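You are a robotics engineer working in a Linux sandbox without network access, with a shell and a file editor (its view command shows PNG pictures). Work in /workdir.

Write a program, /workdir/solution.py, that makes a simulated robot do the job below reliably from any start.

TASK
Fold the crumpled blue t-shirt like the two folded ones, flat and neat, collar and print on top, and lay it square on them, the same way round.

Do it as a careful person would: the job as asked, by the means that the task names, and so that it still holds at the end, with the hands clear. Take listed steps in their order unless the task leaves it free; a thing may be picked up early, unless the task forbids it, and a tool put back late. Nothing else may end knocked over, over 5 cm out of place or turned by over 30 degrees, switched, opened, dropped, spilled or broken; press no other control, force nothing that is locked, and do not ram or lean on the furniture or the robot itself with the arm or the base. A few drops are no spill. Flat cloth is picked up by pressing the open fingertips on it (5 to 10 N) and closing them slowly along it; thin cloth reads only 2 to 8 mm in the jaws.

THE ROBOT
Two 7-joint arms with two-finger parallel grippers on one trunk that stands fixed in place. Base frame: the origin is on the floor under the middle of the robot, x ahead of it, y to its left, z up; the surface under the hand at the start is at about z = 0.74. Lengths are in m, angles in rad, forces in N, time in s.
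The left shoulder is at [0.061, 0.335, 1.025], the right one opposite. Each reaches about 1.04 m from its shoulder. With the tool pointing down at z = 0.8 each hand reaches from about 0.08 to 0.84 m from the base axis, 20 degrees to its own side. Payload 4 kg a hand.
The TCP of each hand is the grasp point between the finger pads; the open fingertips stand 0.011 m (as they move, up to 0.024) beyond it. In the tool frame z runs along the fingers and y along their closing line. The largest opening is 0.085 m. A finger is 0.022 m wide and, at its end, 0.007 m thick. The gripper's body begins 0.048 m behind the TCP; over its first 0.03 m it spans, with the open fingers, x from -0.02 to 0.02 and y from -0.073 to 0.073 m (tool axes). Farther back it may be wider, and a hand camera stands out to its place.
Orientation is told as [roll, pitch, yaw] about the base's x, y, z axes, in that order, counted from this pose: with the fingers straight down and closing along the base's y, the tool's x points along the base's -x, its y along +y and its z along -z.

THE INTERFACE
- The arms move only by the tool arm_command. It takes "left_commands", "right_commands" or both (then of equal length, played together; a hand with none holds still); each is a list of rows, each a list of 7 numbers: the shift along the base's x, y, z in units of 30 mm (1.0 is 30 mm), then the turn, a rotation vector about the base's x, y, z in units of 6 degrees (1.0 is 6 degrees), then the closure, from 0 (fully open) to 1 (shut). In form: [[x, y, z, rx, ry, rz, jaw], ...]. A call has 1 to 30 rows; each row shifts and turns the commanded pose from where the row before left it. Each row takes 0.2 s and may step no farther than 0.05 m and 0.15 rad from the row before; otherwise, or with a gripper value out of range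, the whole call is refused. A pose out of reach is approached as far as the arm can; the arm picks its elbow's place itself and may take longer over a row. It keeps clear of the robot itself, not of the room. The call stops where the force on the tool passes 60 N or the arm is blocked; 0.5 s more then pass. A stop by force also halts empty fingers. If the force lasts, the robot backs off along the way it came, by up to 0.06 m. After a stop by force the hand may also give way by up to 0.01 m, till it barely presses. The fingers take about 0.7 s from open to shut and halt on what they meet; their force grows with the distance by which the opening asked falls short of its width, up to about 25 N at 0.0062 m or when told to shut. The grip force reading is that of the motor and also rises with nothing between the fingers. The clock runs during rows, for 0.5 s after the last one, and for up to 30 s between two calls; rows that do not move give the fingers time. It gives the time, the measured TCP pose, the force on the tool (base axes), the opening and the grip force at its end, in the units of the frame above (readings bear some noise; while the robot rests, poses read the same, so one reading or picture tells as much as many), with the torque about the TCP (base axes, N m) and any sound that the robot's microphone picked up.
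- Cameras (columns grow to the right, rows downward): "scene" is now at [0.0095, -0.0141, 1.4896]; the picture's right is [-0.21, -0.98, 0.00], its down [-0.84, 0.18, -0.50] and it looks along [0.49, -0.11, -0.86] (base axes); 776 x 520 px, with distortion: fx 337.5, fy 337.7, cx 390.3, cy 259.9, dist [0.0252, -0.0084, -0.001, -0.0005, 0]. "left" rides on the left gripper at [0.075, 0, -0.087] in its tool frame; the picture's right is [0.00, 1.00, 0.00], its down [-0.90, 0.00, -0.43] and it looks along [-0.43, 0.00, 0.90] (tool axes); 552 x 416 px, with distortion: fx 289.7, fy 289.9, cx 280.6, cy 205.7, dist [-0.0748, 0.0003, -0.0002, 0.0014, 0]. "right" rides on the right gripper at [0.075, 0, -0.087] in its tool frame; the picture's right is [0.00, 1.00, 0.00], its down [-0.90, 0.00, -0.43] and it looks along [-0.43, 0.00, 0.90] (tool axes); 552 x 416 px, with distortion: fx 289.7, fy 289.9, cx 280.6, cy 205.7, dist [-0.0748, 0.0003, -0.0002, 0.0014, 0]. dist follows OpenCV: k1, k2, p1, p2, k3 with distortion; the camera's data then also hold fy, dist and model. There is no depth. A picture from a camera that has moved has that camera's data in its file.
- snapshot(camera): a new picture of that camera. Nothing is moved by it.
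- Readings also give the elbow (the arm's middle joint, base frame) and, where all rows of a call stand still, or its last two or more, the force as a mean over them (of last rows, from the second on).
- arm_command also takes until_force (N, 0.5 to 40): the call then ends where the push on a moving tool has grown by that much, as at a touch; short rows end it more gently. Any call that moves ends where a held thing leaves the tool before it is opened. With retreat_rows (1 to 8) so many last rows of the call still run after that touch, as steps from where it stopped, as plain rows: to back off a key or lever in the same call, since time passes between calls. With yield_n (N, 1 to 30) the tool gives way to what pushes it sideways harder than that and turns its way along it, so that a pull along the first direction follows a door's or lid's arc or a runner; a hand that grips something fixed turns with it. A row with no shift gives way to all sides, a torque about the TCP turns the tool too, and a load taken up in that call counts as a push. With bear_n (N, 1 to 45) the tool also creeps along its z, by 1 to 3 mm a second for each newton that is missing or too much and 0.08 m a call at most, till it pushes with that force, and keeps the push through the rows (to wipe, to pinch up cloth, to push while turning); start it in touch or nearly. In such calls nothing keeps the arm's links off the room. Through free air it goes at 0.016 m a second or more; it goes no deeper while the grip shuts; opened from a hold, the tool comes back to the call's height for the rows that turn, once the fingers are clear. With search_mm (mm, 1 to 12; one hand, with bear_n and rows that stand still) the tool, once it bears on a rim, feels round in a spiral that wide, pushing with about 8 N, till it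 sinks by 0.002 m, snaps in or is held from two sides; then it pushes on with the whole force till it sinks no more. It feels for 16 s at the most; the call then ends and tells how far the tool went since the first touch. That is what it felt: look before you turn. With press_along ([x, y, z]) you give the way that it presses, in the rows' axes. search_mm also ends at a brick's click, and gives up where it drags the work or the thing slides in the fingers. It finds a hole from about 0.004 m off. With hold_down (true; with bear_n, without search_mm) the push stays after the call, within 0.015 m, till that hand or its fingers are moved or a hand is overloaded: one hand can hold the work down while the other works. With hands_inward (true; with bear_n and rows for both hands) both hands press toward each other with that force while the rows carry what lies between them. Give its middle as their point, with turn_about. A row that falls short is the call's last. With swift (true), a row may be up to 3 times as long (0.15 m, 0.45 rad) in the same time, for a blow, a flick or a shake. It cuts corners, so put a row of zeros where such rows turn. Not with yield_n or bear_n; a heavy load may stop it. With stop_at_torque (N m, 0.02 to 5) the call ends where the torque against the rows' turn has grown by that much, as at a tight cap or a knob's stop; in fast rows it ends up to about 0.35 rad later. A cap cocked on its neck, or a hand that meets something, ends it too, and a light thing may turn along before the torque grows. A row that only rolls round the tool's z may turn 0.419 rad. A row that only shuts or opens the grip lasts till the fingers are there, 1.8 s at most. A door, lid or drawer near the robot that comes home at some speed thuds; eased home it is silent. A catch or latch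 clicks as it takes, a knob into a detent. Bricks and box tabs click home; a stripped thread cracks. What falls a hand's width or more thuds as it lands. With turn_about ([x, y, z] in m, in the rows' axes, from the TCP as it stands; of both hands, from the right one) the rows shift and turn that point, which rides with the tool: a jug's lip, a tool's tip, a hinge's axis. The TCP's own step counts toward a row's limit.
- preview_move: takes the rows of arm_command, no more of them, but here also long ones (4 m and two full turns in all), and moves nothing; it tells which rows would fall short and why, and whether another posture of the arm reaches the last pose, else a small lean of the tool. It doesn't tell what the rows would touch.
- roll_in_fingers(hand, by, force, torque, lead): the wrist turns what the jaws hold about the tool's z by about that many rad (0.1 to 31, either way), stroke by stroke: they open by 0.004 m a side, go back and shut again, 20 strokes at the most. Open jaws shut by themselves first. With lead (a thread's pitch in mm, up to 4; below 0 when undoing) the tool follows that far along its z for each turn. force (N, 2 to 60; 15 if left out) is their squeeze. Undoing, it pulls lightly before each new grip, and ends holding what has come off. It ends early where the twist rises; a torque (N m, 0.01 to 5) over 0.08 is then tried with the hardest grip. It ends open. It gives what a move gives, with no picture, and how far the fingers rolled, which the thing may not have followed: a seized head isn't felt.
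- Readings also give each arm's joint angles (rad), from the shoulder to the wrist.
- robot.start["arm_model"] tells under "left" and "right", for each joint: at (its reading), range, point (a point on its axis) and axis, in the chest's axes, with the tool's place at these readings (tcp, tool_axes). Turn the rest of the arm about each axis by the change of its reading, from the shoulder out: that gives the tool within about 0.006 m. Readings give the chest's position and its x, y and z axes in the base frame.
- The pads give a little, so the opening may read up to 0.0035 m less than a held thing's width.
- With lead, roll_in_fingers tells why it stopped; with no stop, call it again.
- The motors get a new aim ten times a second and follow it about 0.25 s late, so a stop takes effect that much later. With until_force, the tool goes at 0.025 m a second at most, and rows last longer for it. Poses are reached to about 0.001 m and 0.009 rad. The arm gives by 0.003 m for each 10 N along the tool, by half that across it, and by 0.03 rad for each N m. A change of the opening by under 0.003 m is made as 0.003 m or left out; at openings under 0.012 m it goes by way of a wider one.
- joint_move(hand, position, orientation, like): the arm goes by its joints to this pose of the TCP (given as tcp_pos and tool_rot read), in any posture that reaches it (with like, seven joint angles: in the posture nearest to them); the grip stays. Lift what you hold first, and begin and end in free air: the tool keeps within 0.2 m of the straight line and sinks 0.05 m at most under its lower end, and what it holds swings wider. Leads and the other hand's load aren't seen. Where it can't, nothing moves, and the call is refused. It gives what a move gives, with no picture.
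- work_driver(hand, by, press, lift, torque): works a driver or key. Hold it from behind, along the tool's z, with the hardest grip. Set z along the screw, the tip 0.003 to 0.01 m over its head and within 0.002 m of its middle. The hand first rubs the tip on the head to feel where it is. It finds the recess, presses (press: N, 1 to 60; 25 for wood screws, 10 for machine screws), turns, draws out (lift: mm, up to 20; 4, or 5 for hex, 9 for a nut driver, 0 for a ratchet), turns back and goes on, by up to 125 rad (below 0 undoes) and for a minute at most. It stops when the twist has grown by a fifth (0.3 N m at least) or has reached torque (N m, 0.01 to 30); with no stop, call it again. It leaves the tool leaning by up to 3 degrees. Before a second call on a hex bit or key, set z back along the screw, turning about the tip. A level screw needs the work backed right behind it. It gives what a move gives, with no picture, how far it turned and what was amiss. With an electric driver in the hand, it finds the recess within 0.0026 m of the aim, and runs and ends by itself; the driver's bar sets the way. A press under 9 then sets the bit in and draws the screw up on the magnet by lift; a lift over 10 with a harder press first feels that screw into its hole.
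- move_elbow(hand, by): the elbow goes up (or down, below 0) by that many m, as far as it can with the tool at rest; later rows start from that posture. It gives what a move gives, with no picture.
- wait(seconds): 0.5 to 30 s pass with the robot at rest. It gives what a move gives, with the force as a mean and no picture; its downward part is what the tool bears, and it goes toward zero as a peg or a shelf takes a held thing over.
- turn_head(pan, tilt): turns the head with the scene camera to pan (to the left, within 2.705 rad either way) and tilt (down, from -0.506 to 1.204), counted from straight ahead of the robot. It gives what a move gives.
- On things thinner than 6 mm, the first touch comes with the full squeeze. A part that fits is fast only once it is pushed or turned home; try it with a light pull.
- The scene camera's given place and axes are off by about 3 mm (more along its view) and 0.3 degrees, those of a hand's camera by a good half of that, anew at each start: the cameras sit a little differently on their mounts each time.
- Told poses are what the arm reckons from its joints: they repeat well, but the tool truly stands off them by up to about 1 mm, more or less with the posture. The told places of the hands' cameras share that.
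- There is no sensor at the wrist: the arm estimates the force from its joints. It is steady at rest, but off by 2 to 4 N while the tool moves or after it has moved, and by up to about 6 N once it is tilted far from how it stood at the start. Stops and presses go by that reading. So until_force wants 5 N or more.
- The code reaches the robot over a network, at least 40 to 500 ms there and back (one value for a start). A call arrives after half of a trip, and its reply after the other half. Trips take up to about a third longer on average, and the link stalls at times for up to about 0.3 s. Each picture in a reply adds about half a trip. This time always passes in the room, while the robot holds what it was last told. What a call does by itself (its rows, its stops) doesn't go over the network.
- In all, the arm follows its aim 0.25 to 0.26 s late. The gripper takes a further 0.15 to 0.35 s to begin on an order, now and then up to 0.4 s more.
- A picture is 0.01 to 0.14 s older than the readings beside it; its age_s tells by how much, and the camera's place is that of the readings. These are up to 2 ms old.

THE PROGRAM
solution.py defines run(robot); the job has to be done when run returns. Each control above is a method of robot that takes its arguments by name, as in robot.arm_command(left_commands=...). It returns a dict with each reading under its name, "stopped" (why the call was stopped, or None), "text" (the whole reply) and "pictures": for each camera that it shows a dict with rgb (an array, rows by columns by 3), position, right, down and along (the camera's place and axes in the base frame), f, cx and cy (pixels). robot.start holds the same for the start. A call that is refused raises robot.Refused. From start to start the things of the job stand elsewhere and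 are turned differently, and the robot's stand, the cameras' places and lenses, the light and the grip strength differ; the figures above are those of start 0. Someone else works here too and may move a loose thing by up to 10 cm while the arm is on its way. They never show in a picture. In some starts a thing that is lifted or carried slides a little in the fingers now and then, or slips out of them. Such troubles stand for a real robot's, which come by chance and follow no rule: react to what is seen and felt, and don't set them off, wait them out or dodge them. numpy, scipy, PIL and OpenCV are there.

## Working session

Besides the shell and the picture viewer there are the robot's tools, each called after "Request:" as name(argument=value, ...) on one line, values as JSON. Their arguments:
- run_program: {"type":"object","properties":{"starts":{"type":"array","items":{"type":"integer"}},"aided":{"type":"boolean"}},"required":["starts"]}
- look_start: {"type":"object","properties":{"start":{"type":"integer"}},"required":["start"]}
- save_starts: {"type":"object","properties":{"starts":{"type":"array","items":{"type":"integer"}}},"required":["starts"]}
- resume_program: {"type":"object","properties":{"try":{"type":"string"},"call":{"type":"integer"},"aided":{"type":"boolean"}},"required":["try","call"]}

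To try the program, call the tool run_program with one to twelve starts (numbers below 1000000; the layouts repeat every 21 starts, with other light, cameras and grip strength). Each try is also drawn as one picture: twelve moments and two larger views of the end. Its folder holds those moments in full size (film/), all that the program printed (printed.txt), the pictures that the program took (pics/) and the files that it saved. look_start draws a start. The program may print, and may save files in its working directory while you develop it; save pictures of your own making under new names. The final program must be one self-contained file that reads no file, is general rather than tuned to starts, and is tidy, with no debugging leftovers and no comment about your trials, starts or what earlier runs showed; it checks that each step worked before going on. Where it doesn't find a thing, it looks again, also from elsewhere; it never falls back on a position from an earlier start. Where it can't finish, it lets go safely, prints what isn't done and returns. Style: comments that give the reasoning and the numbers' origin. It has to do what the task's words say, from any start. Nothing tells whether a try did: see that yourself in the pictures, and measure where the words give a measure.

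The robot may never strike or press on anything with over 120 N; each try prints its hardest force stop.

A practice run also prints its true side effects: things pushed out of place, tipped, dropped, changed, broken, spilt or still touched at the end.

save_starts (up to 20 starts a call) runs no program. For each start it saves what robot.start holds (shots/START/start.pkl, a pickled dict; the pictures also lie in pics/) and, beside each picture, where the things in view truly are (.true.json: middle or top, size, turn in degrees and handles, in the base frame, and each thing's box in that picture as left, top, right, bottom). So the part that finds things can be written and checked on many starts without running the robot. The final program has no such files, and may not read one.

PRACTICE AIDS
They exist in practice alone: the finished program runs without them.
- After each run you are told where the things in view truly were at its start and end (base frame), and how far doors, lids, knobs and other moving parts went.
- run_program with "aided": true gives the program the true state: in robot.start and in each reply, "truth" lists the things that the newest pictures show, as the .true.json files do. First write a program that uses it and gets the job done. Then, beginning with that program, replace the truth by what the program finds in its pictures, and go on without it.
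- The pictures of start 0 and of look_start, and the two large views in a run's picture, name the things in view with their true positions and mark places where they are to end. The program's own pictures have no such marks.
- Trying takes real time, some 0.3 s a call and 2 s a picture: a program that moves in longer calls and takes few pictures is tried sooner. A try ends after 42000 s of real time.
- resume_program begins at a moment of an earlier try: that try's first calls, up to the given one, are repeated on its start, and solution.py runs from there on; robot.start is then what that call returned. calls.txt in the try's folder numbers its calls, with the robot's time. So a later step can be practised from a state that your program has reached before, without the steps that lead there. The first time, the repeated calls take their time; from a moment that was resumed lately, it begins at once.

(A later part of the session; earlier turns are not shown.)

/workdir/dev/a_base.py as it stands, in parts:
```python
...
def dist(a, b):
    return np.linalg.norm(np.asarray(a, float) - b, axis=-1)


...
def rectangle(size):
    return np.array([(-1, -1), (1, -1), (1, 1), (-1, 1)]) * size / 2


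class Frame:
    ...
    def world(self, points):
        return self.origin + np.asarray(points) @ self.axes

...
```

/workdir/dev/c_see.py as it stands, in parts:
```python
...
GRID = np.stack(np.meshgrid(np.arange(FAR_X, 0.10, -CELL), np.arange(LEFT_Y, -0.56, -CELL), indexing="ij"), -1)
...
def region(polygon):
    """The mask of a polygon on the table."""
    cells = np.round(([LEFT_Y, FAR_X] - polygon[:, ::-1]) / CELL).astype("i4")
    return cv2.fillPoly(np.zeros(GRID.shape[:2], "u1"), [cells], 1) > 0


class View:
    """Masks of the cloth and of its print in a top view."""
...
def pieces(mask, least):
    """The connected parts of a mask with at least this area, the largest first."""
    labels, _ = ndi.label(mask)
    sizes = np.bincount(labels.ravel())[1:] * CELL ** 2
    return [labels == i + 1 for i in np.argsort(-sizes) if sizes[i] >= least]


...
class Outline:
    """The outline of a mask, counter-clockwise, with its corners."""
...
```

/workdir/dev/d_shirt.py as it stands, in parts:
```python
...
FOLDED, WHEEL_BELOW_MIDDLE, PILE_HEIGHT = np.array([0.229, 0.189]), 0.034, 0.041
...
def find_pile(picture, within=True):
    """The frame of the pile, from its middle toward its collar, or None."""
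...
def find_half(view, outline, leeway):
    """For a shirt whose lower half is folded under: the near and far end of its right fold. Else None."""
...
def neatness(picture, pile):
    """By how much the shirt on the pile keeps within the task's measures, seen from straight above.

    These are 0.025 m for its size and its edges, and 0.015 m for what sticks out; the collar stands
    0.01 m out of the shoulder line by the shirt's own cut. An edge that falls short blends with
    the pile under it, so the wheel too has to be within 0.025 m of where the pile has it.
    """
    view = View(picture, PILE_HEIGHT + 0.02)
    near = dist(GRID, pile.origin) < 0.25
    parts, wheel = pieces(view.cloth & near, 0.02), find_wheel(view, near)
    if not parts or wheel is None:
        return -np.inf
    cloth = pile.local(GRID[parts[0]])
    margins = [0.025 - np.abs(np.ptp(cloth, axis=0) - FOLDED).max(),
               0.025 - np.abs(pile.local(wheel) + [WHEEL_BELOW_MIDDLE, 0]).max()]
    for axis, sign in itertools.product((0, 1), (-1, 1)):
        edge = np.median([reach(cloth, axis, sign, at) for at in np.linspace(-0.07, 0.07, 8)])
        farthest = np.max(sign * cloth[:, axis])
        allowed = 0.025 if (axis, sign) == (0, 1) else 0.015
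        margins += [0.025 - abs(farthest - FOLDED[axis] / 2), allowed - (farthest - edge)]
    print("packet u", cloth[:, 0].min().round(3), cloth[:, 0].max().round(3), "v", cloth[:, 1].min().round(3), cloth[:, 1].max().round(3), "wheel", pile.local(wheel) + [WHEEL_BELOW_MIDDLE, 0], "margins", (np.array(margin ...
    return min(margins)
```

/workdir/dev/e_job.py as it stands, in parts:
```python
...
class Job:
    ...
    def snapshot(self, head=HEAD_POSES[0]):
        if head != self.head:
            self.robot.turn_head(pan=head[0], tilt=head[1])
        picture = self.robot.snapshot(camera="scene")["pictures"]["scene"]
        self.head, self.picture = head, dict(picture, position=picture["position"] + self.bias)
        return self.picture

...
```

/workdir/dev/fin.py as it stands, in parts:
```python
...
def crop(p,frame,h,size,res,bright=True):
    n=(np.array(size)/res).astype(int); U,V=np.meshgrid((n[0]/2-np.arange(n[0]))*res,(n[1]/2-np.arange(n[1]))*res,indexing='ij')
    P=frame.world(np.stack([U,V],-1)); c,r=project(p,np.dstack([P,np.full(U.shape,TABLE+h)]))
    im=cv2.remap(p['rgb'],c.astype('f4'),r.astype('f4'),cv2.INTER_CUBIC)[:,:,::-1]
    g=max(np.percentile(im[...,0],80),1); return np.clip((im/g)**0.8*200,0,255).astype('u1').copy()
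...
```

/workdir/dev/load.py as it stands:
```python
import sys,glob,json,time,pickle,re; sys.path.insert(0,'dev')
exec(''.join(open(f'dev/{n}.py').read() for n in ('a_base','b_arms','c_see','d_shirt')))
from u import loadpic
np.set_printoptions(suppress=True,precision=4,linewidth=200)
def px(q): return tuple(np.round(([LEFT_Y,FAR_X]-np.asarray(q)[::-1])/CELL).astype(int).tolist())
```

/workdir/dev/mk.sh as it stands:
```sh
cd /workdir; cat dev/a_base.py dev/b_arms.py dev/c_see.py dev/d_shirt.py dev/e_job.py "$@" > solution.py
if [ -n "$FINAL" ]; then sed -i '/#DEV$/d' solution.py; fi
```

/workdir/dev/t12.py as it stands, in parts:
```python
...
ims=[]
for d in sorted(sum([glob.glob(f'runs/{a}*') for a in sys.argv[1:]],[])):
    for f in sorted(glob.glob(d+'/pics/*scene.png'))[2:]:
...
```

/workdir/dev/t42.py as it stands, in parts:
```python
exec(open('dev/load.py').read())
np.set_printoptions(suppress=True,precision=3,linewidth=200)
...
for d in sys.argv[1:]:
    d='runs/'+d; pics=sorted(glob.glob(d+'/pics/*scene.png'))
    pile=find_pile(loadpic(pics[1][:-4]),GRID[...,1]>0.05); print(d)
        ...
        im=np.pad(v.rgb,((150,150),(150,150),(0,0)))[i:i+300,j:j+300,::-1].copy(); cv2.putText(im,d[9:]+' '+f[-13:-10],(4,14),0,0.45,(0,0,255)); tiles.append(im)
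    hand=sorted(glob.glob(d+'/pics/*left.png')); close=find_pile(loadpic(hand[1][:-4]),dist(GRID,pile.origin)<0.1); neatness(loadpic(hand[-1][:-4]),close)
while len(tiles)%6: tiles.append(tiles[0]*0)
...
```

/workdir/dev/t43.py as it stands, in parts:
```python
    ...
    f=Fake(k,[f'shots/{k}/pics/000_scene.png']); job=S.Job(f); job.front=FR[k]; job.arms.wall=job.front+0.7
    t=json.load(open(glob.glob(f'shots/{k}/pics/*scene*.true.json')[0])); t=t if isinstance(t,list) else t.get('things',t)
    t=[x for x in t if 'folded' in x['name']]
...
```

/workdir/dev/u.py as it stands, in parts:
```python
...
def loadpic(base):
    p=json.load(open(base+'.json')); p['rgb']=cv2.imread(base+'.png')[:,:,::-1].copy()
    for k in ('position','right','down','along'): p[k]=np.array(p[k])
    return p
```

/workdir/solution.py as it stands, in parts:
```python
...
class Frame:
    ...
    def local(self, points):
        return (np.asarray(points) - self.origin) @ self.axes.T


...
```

View /workdir/dev/m1.jpg

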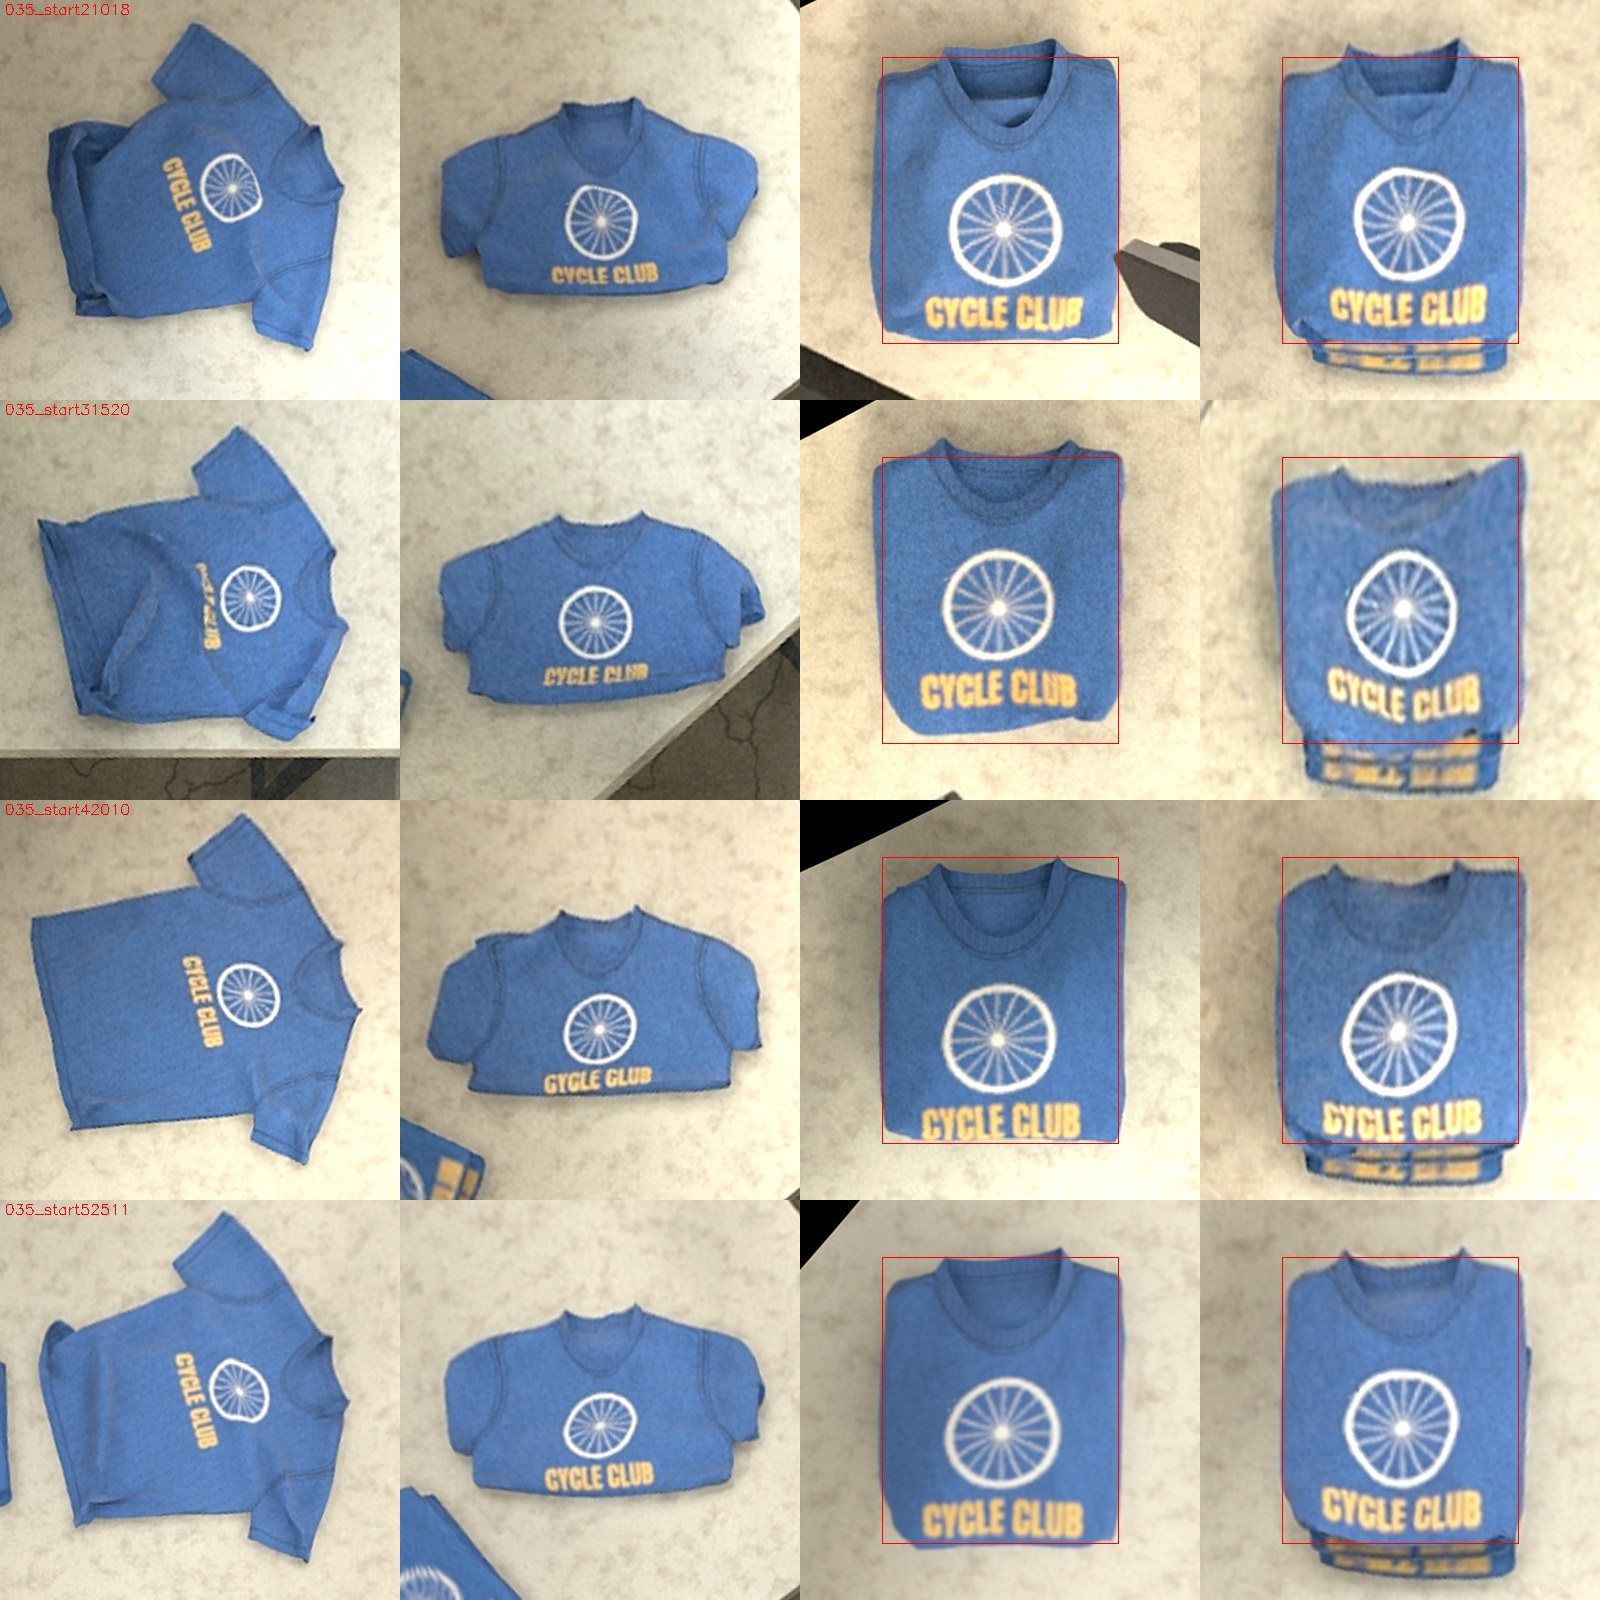

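View /workdir/dev/m2.jpg

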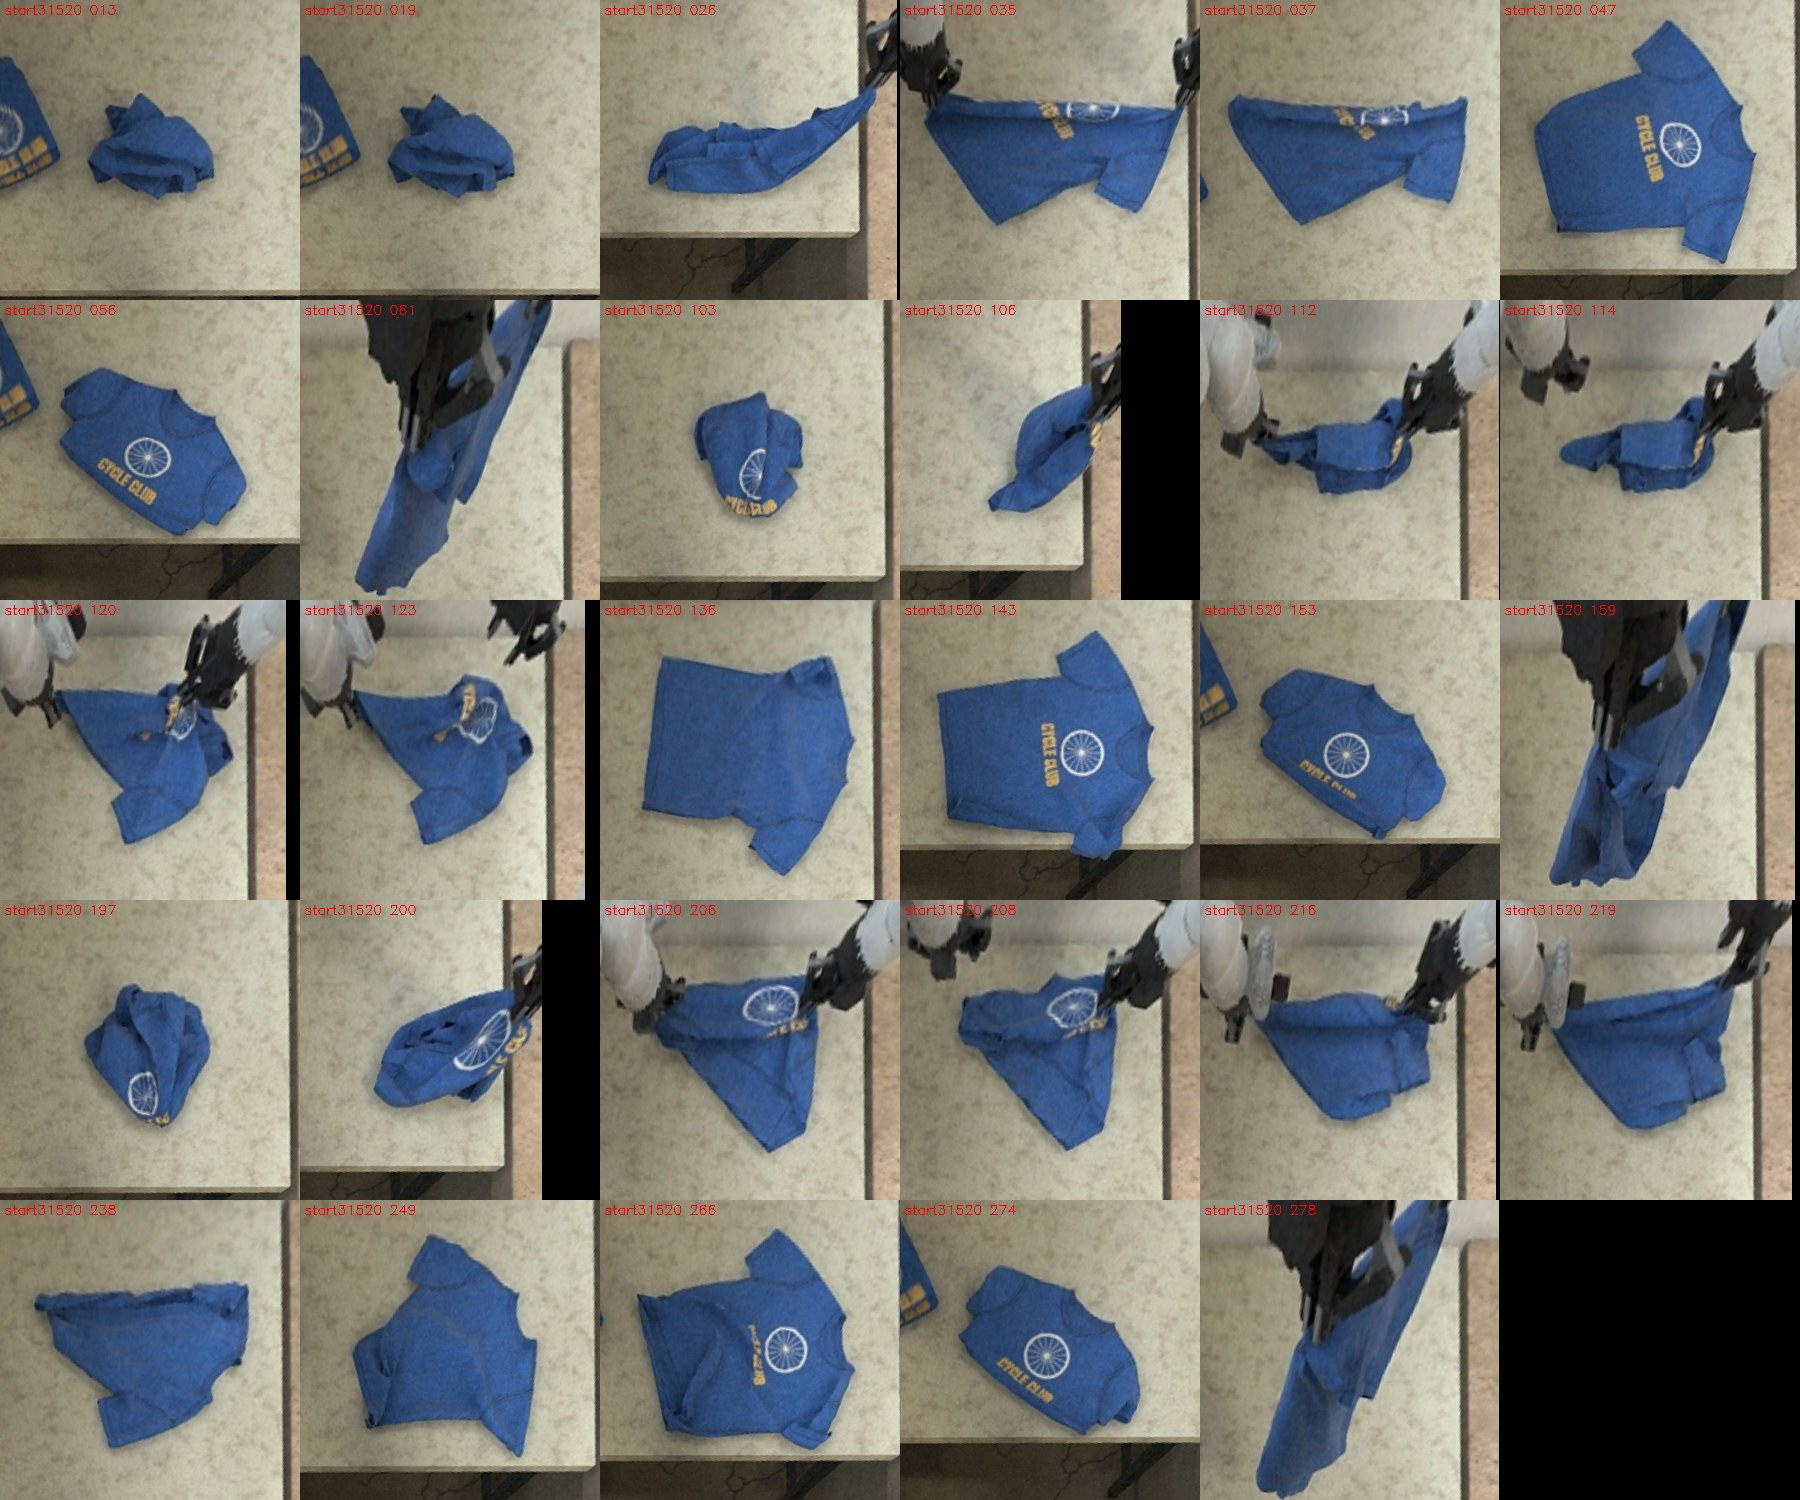

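```bash
cd /workdir; cat > dev/t44.py <<'E'
exec(open('dev/load.py').read())
import io,contextlib
np.set_printoptions(suppress=True,precision=4,linewidth=200)
TRUE={}
for k in range(21):
    g=glob.glob(f'shots/{k}/pics/*scene*.true.json')
    if g:
        t=json.load(open(g[0])); t=t if isinstance(t,list) else t.get('things',t); t=[x for x in t if 'folded' in x['name']]
        if t: t=max(t,key=lambda x:x['centre'][2]); TRUE[k]=(np.array(t['centre'][:2]),t['yaw']+90)
TRUE[20]=(np.array([0.669,0.239]),29)
for d in sorted(sum([glob.glob(f'runs/{a}*') for a in sys.argv[1:]],[])):
    k=int(d.split('start')[1])%21; pics=sorted(glob.glob(d+'/pics/*scene.png')); hand=sorted(glob.glob(d+'/pics/*left.png'))
    p=loadpic(pics[1][:-4]); pile=find_pile(p,GRID[...,1]>0.05); close=find_pile(loadpic(hand[1][:-4]),dist(GRID,pile.origin)<0.1)
    hs=[]; bias=close.origin-pile.origin; ok=dist(bias,0)<0.018 and abs(close.angle-pile.angle)<0.05
    for f in pics[2:]:
        q=loadpic(f[:-4]); q=dict(q,position=np.array(q['position'])+np.r_[bias*ok,0]); v=View(q,0.005)
        ps=pieces(v.cloth&~region(pile.world(rectangle(np.array([0.29,0.26]))))&(GRID[...,1]>-0.53),0.06)
        if not ps: continue
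        b=io.StringIO()
        with contextlib.redirect_stdout(b): h=find_half(v,Outline(ps[0]),20)
        if h: hs.append(re.sub(r'\s+',' ',b.getvalue())[5:62])
    print(d[5:],k,'scene-true',pile.origin-TRUE[k][0],'close-true',close.origin-TRUE[k][0],'bias',bias,'dang',round(close.angle-pile.angle,3),ok,hs)
E
python3 dev/t44.py 033 034 035
```

```text
033_start1010 2 scene-true [0.0029 0.005 ] close-true [0.0019 0.0046] bias [-0.001  -0.0005] dang 0.001 True ['[ 0.4359 -0.0444] -37.1 seen [ 0.0871 0.0054 0.2319 -0.00']
033_start2103 3 scene-true [ 0.0036 -0.0011] close-true [0.0039 0.0026] bias [0.0003 0.0037] dang 0.001 True ['[ 0.4323 -0.03 ] -37.4 seen [ 0.0853 0.0061 0.232 -0.0038']
033_start3156 6 scene-true [-0.004   0.0021] close-true [0.0045 0.0022] bias [0.0085 0.0001] dang 0.013 True ['[ 0.434 -0.0707] -35.6 seen [ 0.0886 0.0039 0.2321 -0.005']
033_start4207 7 scene-true [ 0.0006 -0.0023] close-true [0.0046 0.0018] bias [0.004 0.004] dang 0.001 True ['[ 0.4312 -0.0323] -35.9 seen [ 0.0839 0.0018 0.2278 -0.00']
034_start10518 18 scene-true [0.0016 0.0007] close-true [-0.0007  0.0034] bias [-0.0023  0.0026] dang 0.021 True ['[ 0.4324 -0.0706] -37.9 seen [ 0.0857 0.0049 0.2333 -0.01']
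034_start11570 20 scene-true [-0.0051  0.0057] close-true [0.0018 0.0044] bias [ 0.0069 -0.0012] dang 0.009 True ['[ 0.4316 -0.0512] -34.6 seen [ 0.0843 0.0035 0.2244 -0.00']
034_start12601 1 scene-true [ 0.0035 -0.0011] close-true [0.0015 0.001 ] bias [-0.002   0.0021] dang 0.003 True ['[ 0.4433 -0.0206] -40.4 seen [ 0.0906 0.0069 0.2337 -0.00']
034_start5258 8 scene-true [-0.0009  0.0038] close-true [0.0031 0.0018] bias [ 0.004 -0.002] dang -0.001 True ['[ 0.4378 -0.0469] -36.8 seen [ 0.0772 0.0056 0.2213 0.001']
034_start6309 9 scene-true [ 0.0009 -0.0039] close-true [0.0019 0.0055] bias [0.001  0.0094] dang -0.003 True ['[ 0.4296 -0.0444] -37.0 seen [ 0.0861 0.0041 0.235 0. -0.']
034_start7362 12 scene-true [0.0014 0.0032] close-true [0.0059 0.0042] bias [0.0045 0.001 ] dang 0.0 True ['[ 0.438 -0.0273] -37.2 seen [ 0.0862 0.0034 0.2318 0.0022']
034_start8413 13 scene-true [-0.0024  0.0025] close-true [0.0037 0.0042] bias [0.0061 0.0017] dang 0.009 True ['[ 0.4284 -0.0954] -35.9 seen [ 0.0824 0.0049 0.2288 -0.00']
034_start9466 16 scene-true [-0.0004  0.0065] close-true [0.0023 0.0047] bias [ 0.0028 -0.0018] dang 0.016 True ['[ 0.4712 -0.0837] -33.7 seen [ 0.0932 0.0083 0.2354 -0.00']
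035_start21018 18 scene-true [0.0016 0.0009] close-true [0.0014 0.0052] bias [-0.0002  0.0044] dang 0.012 True ['[ 0.4306 -0.0707] -36.2 seen [ 0.0905 0.0043 0.2408 -0.00']
035_start31520 20 scene-true [-0.011  -0.0021] close-true [-0.0003  0.0066] bias [0.0107 0.0086] dang 0.021 True ['[ 0.4296 -0.0382] -37.5 seen [ 0.101 0.005 0.2413 -0.0076', '[ 0.4333 -0.0378] -36.7 seen [ 0.1026 0.0062 0.2446 -0.00', '[ 0.4335 -0.0392] -36.2 seen [ 0.0981 0.0047 0.2299 -0.01']
035_start42010 10 scene-true [-0.0002  0.0013] close-true [0.0032 0.0034] bias [0.0035 0.0021] dang 0.009 True ['[ 0.4435 -0.0694] -37.3 seen [ 0.0794 0.0095 0.2263 -0.00']
035_start52511 11 scene-true [0.0037 0.0002] close-true [0.0037 0.0024] bias [-0.      0.0022] dang 0.006 True ['[ 0.4393 -0.0755] -37.1 seen [ 0.0868 0.0057 0.2299 -0.00']
```

```bash
cd /workdir; cat > dev/t45.py <<'E'
exec(open('dev/fin.py').read().split('rows=[]')[0])
np.set_printoptions(suppress=True,precision=3,linewidth=200)
tiles=[]
for d in sorted(sum([glob.glob(f'runs/{a}*') for a in sys.argv[1:]],[])):
    pics=sorted(glob.glob(d+'/pics/*scene.png')); hand=sorted(glob.glob(d+'/pics/*left.png'))
    pile=find_pile(loadpic(pics[1][:-4]),GRID[...,1]>0.05); close=find_pile(loadpic(hand[1][:-4]),dist(GRID,pile.origin)<0.1)
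    for f in hand[2:]:
        print(d[5:].ljust(16),end=' '); p=loadpic(f[:-4]); neatness(p,close)
        if '31520' in d:
            im=crop(p,close,0.06,(0.32,0.32),0.0008); cv2.rectangle(im,(200-118,200-143),(200+118,200+143),(0,0,255),1); tiles.append(im)
    if '31520' in d:
        im=crop(loadpic(hand[1][:-4]),close,0.041,(0.32,0.32),0.0008); cv2.rectangle(im,(200-118,200-143),(200+118,200+143),(0,0,255),1); tiles.insert(0,im)
cv2.imwrite('dev/m.jpg',np.hstack(tiles),[1,90])
E
python3 dev/t45.py 033 034 035
```

```text
033_start1010    packet u -0.119 0.117 v -0.099 0.1 wheel [ 0.011 -0.004] margins [15 14 21 11 22 18 20 14 19 14]
033_start2103    packet u -0.119 0.116 v -0.095 0.105 wheel [0.003 0.008] margins [14 17 20 14 24 22 24 13 15 13]
033_start3156    packet u -0.123 0.12 v -0.099 0.102 wheel [0.009 0.001] margins [10 16 16 11 19 18 21 14 18 12]
033_start4207    packet u -0.112 0.116 v -0.099 0.1 wheel [0.008 0.002] margins [16 17 22 13 24 21 21 14 20 15]
034_start12601   packet u -0.13 0.118 v -0.102 0.1 wheel [-0.001 -0.006] margins [ 6 19 10 10 21 16 17 13 20 12]
034_start5258    packet u -0.111 0.112 v -0.102 0.099 wheel [ 0.005 -0.002] margins [13 20 22 13 22 22 18 14 21 14]
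034_start6309    packet u -0.123 0.122 v -0.096 0.099 wheel [ 0.012 -0.001] margins [ 9 13 17  9 17 16 24 15 21 14]
034_start7362    packet u -0.114 0.12 v -0.099 0.103 wheel [ 0.012 -0.002] margins [13 13 24 14 19 17 21 14 17 14]
034_start8413    packet u -0.119 0.109 v -0.104 0.1 wheel [-0.003 -0.003] margins [10 22 20 12 20 24 16 13 20 14]
034_start9466    packet u -0.134 0.115 v -0.095 0.105 wheel [0.003 0.003] margins [ 5 22  5  9 25 23 25 15 14 14]
035_start21018   packet u -0.114 0.126 v -0.1 0.1 wheel [ 0.009 -0.008] margins [14 16 25 14 14 20 20 14 20 13]
035_start31520   packet u -0.114 0.129 v -0.104 0.097 wheel [ 0.023 -0.004] margins [11  2 25 11 11 22 16 11 22 14]
035_start31520   packet u -0.12 0.133 v -0.107 0.093 wheel [ 0.029 -0.009] margins [ 1 -4 19 14  7 20 12  8 23 14]
035_start31520   packet u -0.12 0.115 v -0.103 0.098 wheel [ 0.017 -0.001] margins [13  8 20 13 24 19 16 11 22 14]
035_start42010   packet u -0.118 0.107 v -0.1 0.096 wheel [-0.001  0.001] margins [17 24 22 11 18 19 19 13 23 15]
035_start52511   packet u -0.118 0.118 v -0.101 0.094 wheel [ 0.007 -0.005] margins [18 18 21 14 21 19 19 13 25 14]
```

View /workdir/dev/m.jpg

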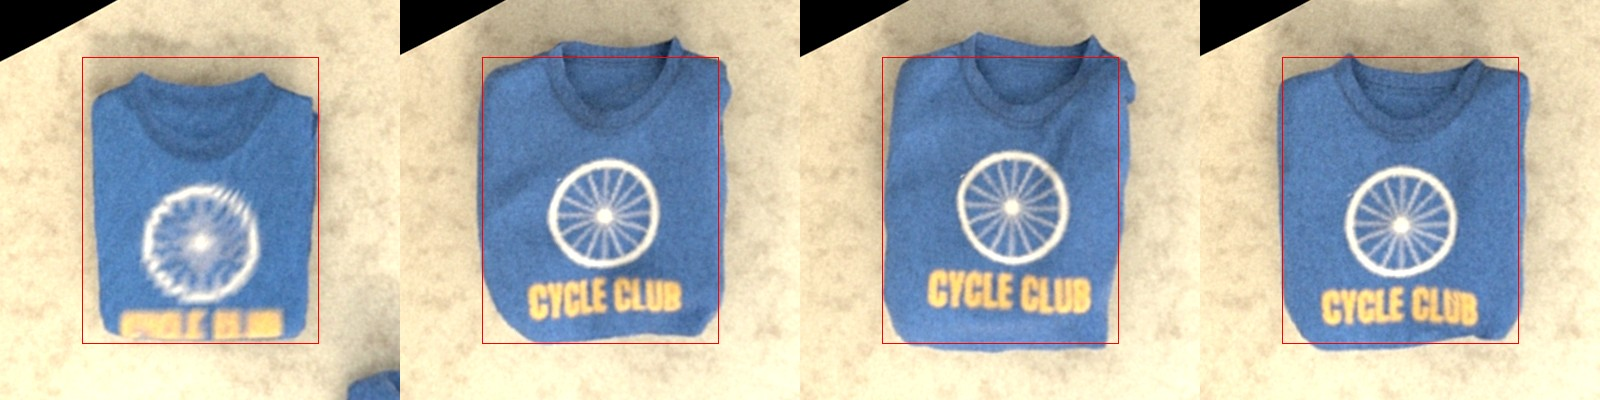

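```bash
cd /workdir; cp dev/d_shirt.py dev/old_d_shirt_035.py; python3 - <<'E'
def sub(path, old, new):
    s=open(path).read(); assert s.count(old)==1, (path, old, s.count(old)); open(path,'w').write(s.replace(old,new))
P='dev/d_shirt.py'
sub(P,'''    the pile under it, so the wheel too has to be within 0.025 m of where the pile has it.
''','''    the pile under it, so the wheel too has to be within 0.025 m of where the pile has it. Toward
    the collar, whose overhang can be seen, it has 0.01 m more; beyond that the collar may be curled.
''')
sub(P,'''    cloth = pile.local(GRID[parts[0]])
    margins = [0.025 - np.abs(np.ptp(cloth, axis=0) - FOLDED).max(),
               0.025 - np.abs(pile.local(wheel) + [WHEEL_BELOW_MIDDLE, 0]).max()]
''','''    cloth, (u, v) = pile.local(GRID[parts[0]]), pile.local(wheel) + [WHEEL_BELOW_MIDDLE, 0]
    margins = [0.025 - np.abs(np.ptp(cloth, axis=0) - FOLDED).max(), 0.025 + u, 0.035 - u, 0.025 - abs(v)]
''')
E
python3 dev/t45.py 035; FINAL=1 sh dev/mk.sh; diff dev/final_035.py solution.py; awk 'length>120{print FNR}' solution.py; python3 -m py_compile solution.py && cp solution.py dev/final_036.py
```

```text
035_start21018   packet u -0.114 0.126 v -0.1 0.1 wheel [ 0.009 -0.008] margins [14 34 26 17 25 14 14 20 20 14 20 13]
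035_start31520   packet u -0.114 0.129 v -0.104 0.097 wheel [ 0.023 -0.004] margins [11 48 12 21 25 11 11 22 16 11 22 14]
035_start31520   packet u -0.12 0.133 v -0.107 0.093 wheel [ 0.029 -0.009] margins [ 1 54  6 16 19 14  7 20 12  8 23 14]
035_start31520   packet u -0.12 0.115 v -0.103 0.098 wheel [ 0.017 -0.001] margins [13 42 18 24 20 13 24 19 16 11 22 14]
035_start42010   packet u -0.118 0.107 v -0.1 0.096 wheel [-0.001  0.001] margins [17 24 36 24 22 11 18 19 19 13 23 15]
035_start52511   packet u -0.118 0.118 v -0.101 0.094 wheel [ 0.007 -0.005] margins [18 32 28 20 21 14 21 19 19 13 25 14]
584c584,585
<     the pile under it, so the wheel too has to be within 0.025 m of where the pile has it.
---
>     the pile under it, so the wheel too has to be within 0.025 m of where the pile has it. Toward
>     the collar, whose overhang can be seen, it has 0.01 m more; beyond that the collar may be curled.
591,593c592,593
<     cloth = pile.local(GRID[parts[0]])
<     margins = [0.025 - np.abs(np.ptp(cloth, axis=0) - FOLDED).max(),
<                0.025 - np.abs(pile.local(wheel) + [WHEEL_BELOW_MIDDLE, 0]).max()]
---
>     cloth, (u, v) = pile.local(GRID[parts[0]]), pile.local(wheel) + [WHEEL_BELOW_MIDDLE, 0]
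>     margins = [0.025 - np.abs(np.ptp(cloth, axis=0) - FOLDED).max(), 0.025 + u, 0.035 - u, 0.025 - abs(v)]
```

```bash
cd /workdir && cmp solution.py dev/final_036.py && echo same && wc -l solution.py
```

```text
same
1119 solution.py
```

Request:
run_program(starts=[63014,73515,84017,94516])

```text
start 63014: the program ran to its end; ended at 160 s after 62 calls; force stops 0; side effects: none; picture: runs/036_start63014/film.png
truly, at the start (base frame, m): blue t-shirt middle [0.473, -0.11, 0.765], its own corners (two of the hem, then the upper outer ends) [[0.406, -0.104, 0.742], [0.469, -0.135, 0.767], [0.459, -0.028, 0.741], [0.443, -0.185, 0.741]], the middle of its top edge [0.551, -0.046, 0.741], 20% lying open; folded blue t-shirt middle [0.589, 0.249, 0.771], turned -98.0 degrees; folded blue t-shirt middle [0.586, 0.235, 0.75], turned -101.0 degrees
truly, at the end (base frame, m): blue t-shirt middle [0.584, 0.25, 0.793], its own corners (two of the hem, then the upper outer ends) [[0.667, 0.241, 0.783], [0.653, 0.189, 0.793], [0.619, 0.248, 0.79], [0.615, 0.21, 0.783]], the middle of its top edge [0.703, 0.225, 0.784], 30% lying open; folded blue t-shirt middle [0.589, 0.249, 0.771], turned -98.0 degrees; folded blue t-shirt middle [0.586, 0.235, 0.75], turned -101.0 degrees
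The shirt is on the pile, with 12 mm to spare.

start 73515: the program ran to its end; ended at 169 s after 62 calls; force stops 0; side effects: none; picture: runs/036_start73515/film.png
truly, at the start (base frame, m): blue t-shirt middle [0.398, -0.085, 0.765], its own corners (two of the hem, then the upper outer ends) [[0.331, -0.076, 0.742], [0.393, -0.11, 0.767], [0.388, -0.002, 0.741], [0.365, -0.158, 0.741]], the middle of its top edge [0.479, -0.024, 0.741], 21% lying open; folded blue t-shirt middle [0.523, 0.208, 0.771], turned -96.0 degrees; folded blue t-shirt middle [0.521, 0.194, 0.75], turned -99.0 degrees
truly, at the end (base frame, m): blue t-shirt middle [0.517, 0.207, 0.793], its own corners (two of the hem, then the upper outer ends) [[0.596, 0.187, 0.783], [0.593, 0.134, 0.794], [0.551, 0.222, 0.793], [0.534, 0.176, 0.783]], the middle of its top edge [0.628, 0.195, 0.786], 29% lying open; folded blue t-shirt middle [0.523, 0.208, 0.771], turned -96.0 degrees; folded blue t-shirt middle [0.521, 0.194, 0.75], turned -99.0 degrees
The shirt is on the pile, with 13 mm to spare.

start 84017: the program ran to its end; ended at 176 s after 61 calls; force stops 0; side effects: none; picture: runs/036_start84017/film.png
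truly, at the start (base frame, m): blue t-shirt middle [0.505, -0.126, 0.765], its own corners (two of the hem, then the upper outer ends) [[0.44, -0.107, 0.742], [0.496, -0.149, 0.767], [0.507, -0.042, 0.741], [0.461, -0.193, 0.741]], the middle of its top edge [0.594, -0.077, 0.741], 21% lying open; folded blue t-shirt middle [0.524, 0.228, 0.771], turned -67.0 degrees; folded blue t-shirt middle [0.526, 0.22, 0.75], turned -69.0 degrees
truly, at the end (base frame, m): blue t-shirt middle [0.512, 0.226, 0.793], its own corners (two of the hem, then the upper outer ends) [[0.584, 0.248, 0.783], [0.604, 0.215, 0.789], [0.543, 0.26, 0.793], [0.543, 0.207, 0.783]], the middle of its top edge [0.624, 0.271, 0.784], 30% lying open; folded blue t-shirt middle [0.524, 0.228, 0.771], turned -67.0 degrees; folded blue t-shirt middle [0.526, 0.22, 0.75], turned -69.0 degrees
The shirt is on the pile, with 9 mm to spare.

start 94516: the program ran to its end; ended at 193 s after 64 calls; force stops 0; side effects: none; picture: runs/036_start94516/film.png
truly, at the start (base frame, m): blue t-shirt middle [0.611, -0.133, 0.765], its own corners (two of the hem, then the upper outer ends) [[0.546, -0.152, 0.742], [0.616, -0.157, 0.767], [0.568, -0.061, 0.741], [0.61, -0.213, 0.741]], the middle of its top edge [0.66, -0.044, 0.741], 20% lying open; folded blue t-shirt middle [0.688, 0.196, 0.771], turned -114.0 degrees; folded blue t-shirt middle [0.681, 0.195, 0.75], turned -117.0 degrees
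truly, at the end (base frame, m): blue t-shirt middle [0.678, 0.202, 0.793], its own corners (two of the hem, then the upper outer ends) [[0.717, 0.167, 0.783], [0.717, 0.09, 0.788], [0.724, 0.203, 0.791], [0.676, 0.168, 0.783]], the middle of its top edge [0.797, 0.154, 0.782], 31% lying open; folded blue t-shirt middle [0.688, 0.196, 0.771], turned -114.0 degrees; folded blue t-shirt middle [0.681, 0.195, 0.75], turned -117.0 degrees
The shirt is on the pile, with 8 mm to spare.
```

```bash
cd /workdir && python3 dev/fin.py 036; ls runs/036_start63014
```

```text
calls.txt
film
film.png
pics
printed.txt
solution.py
```

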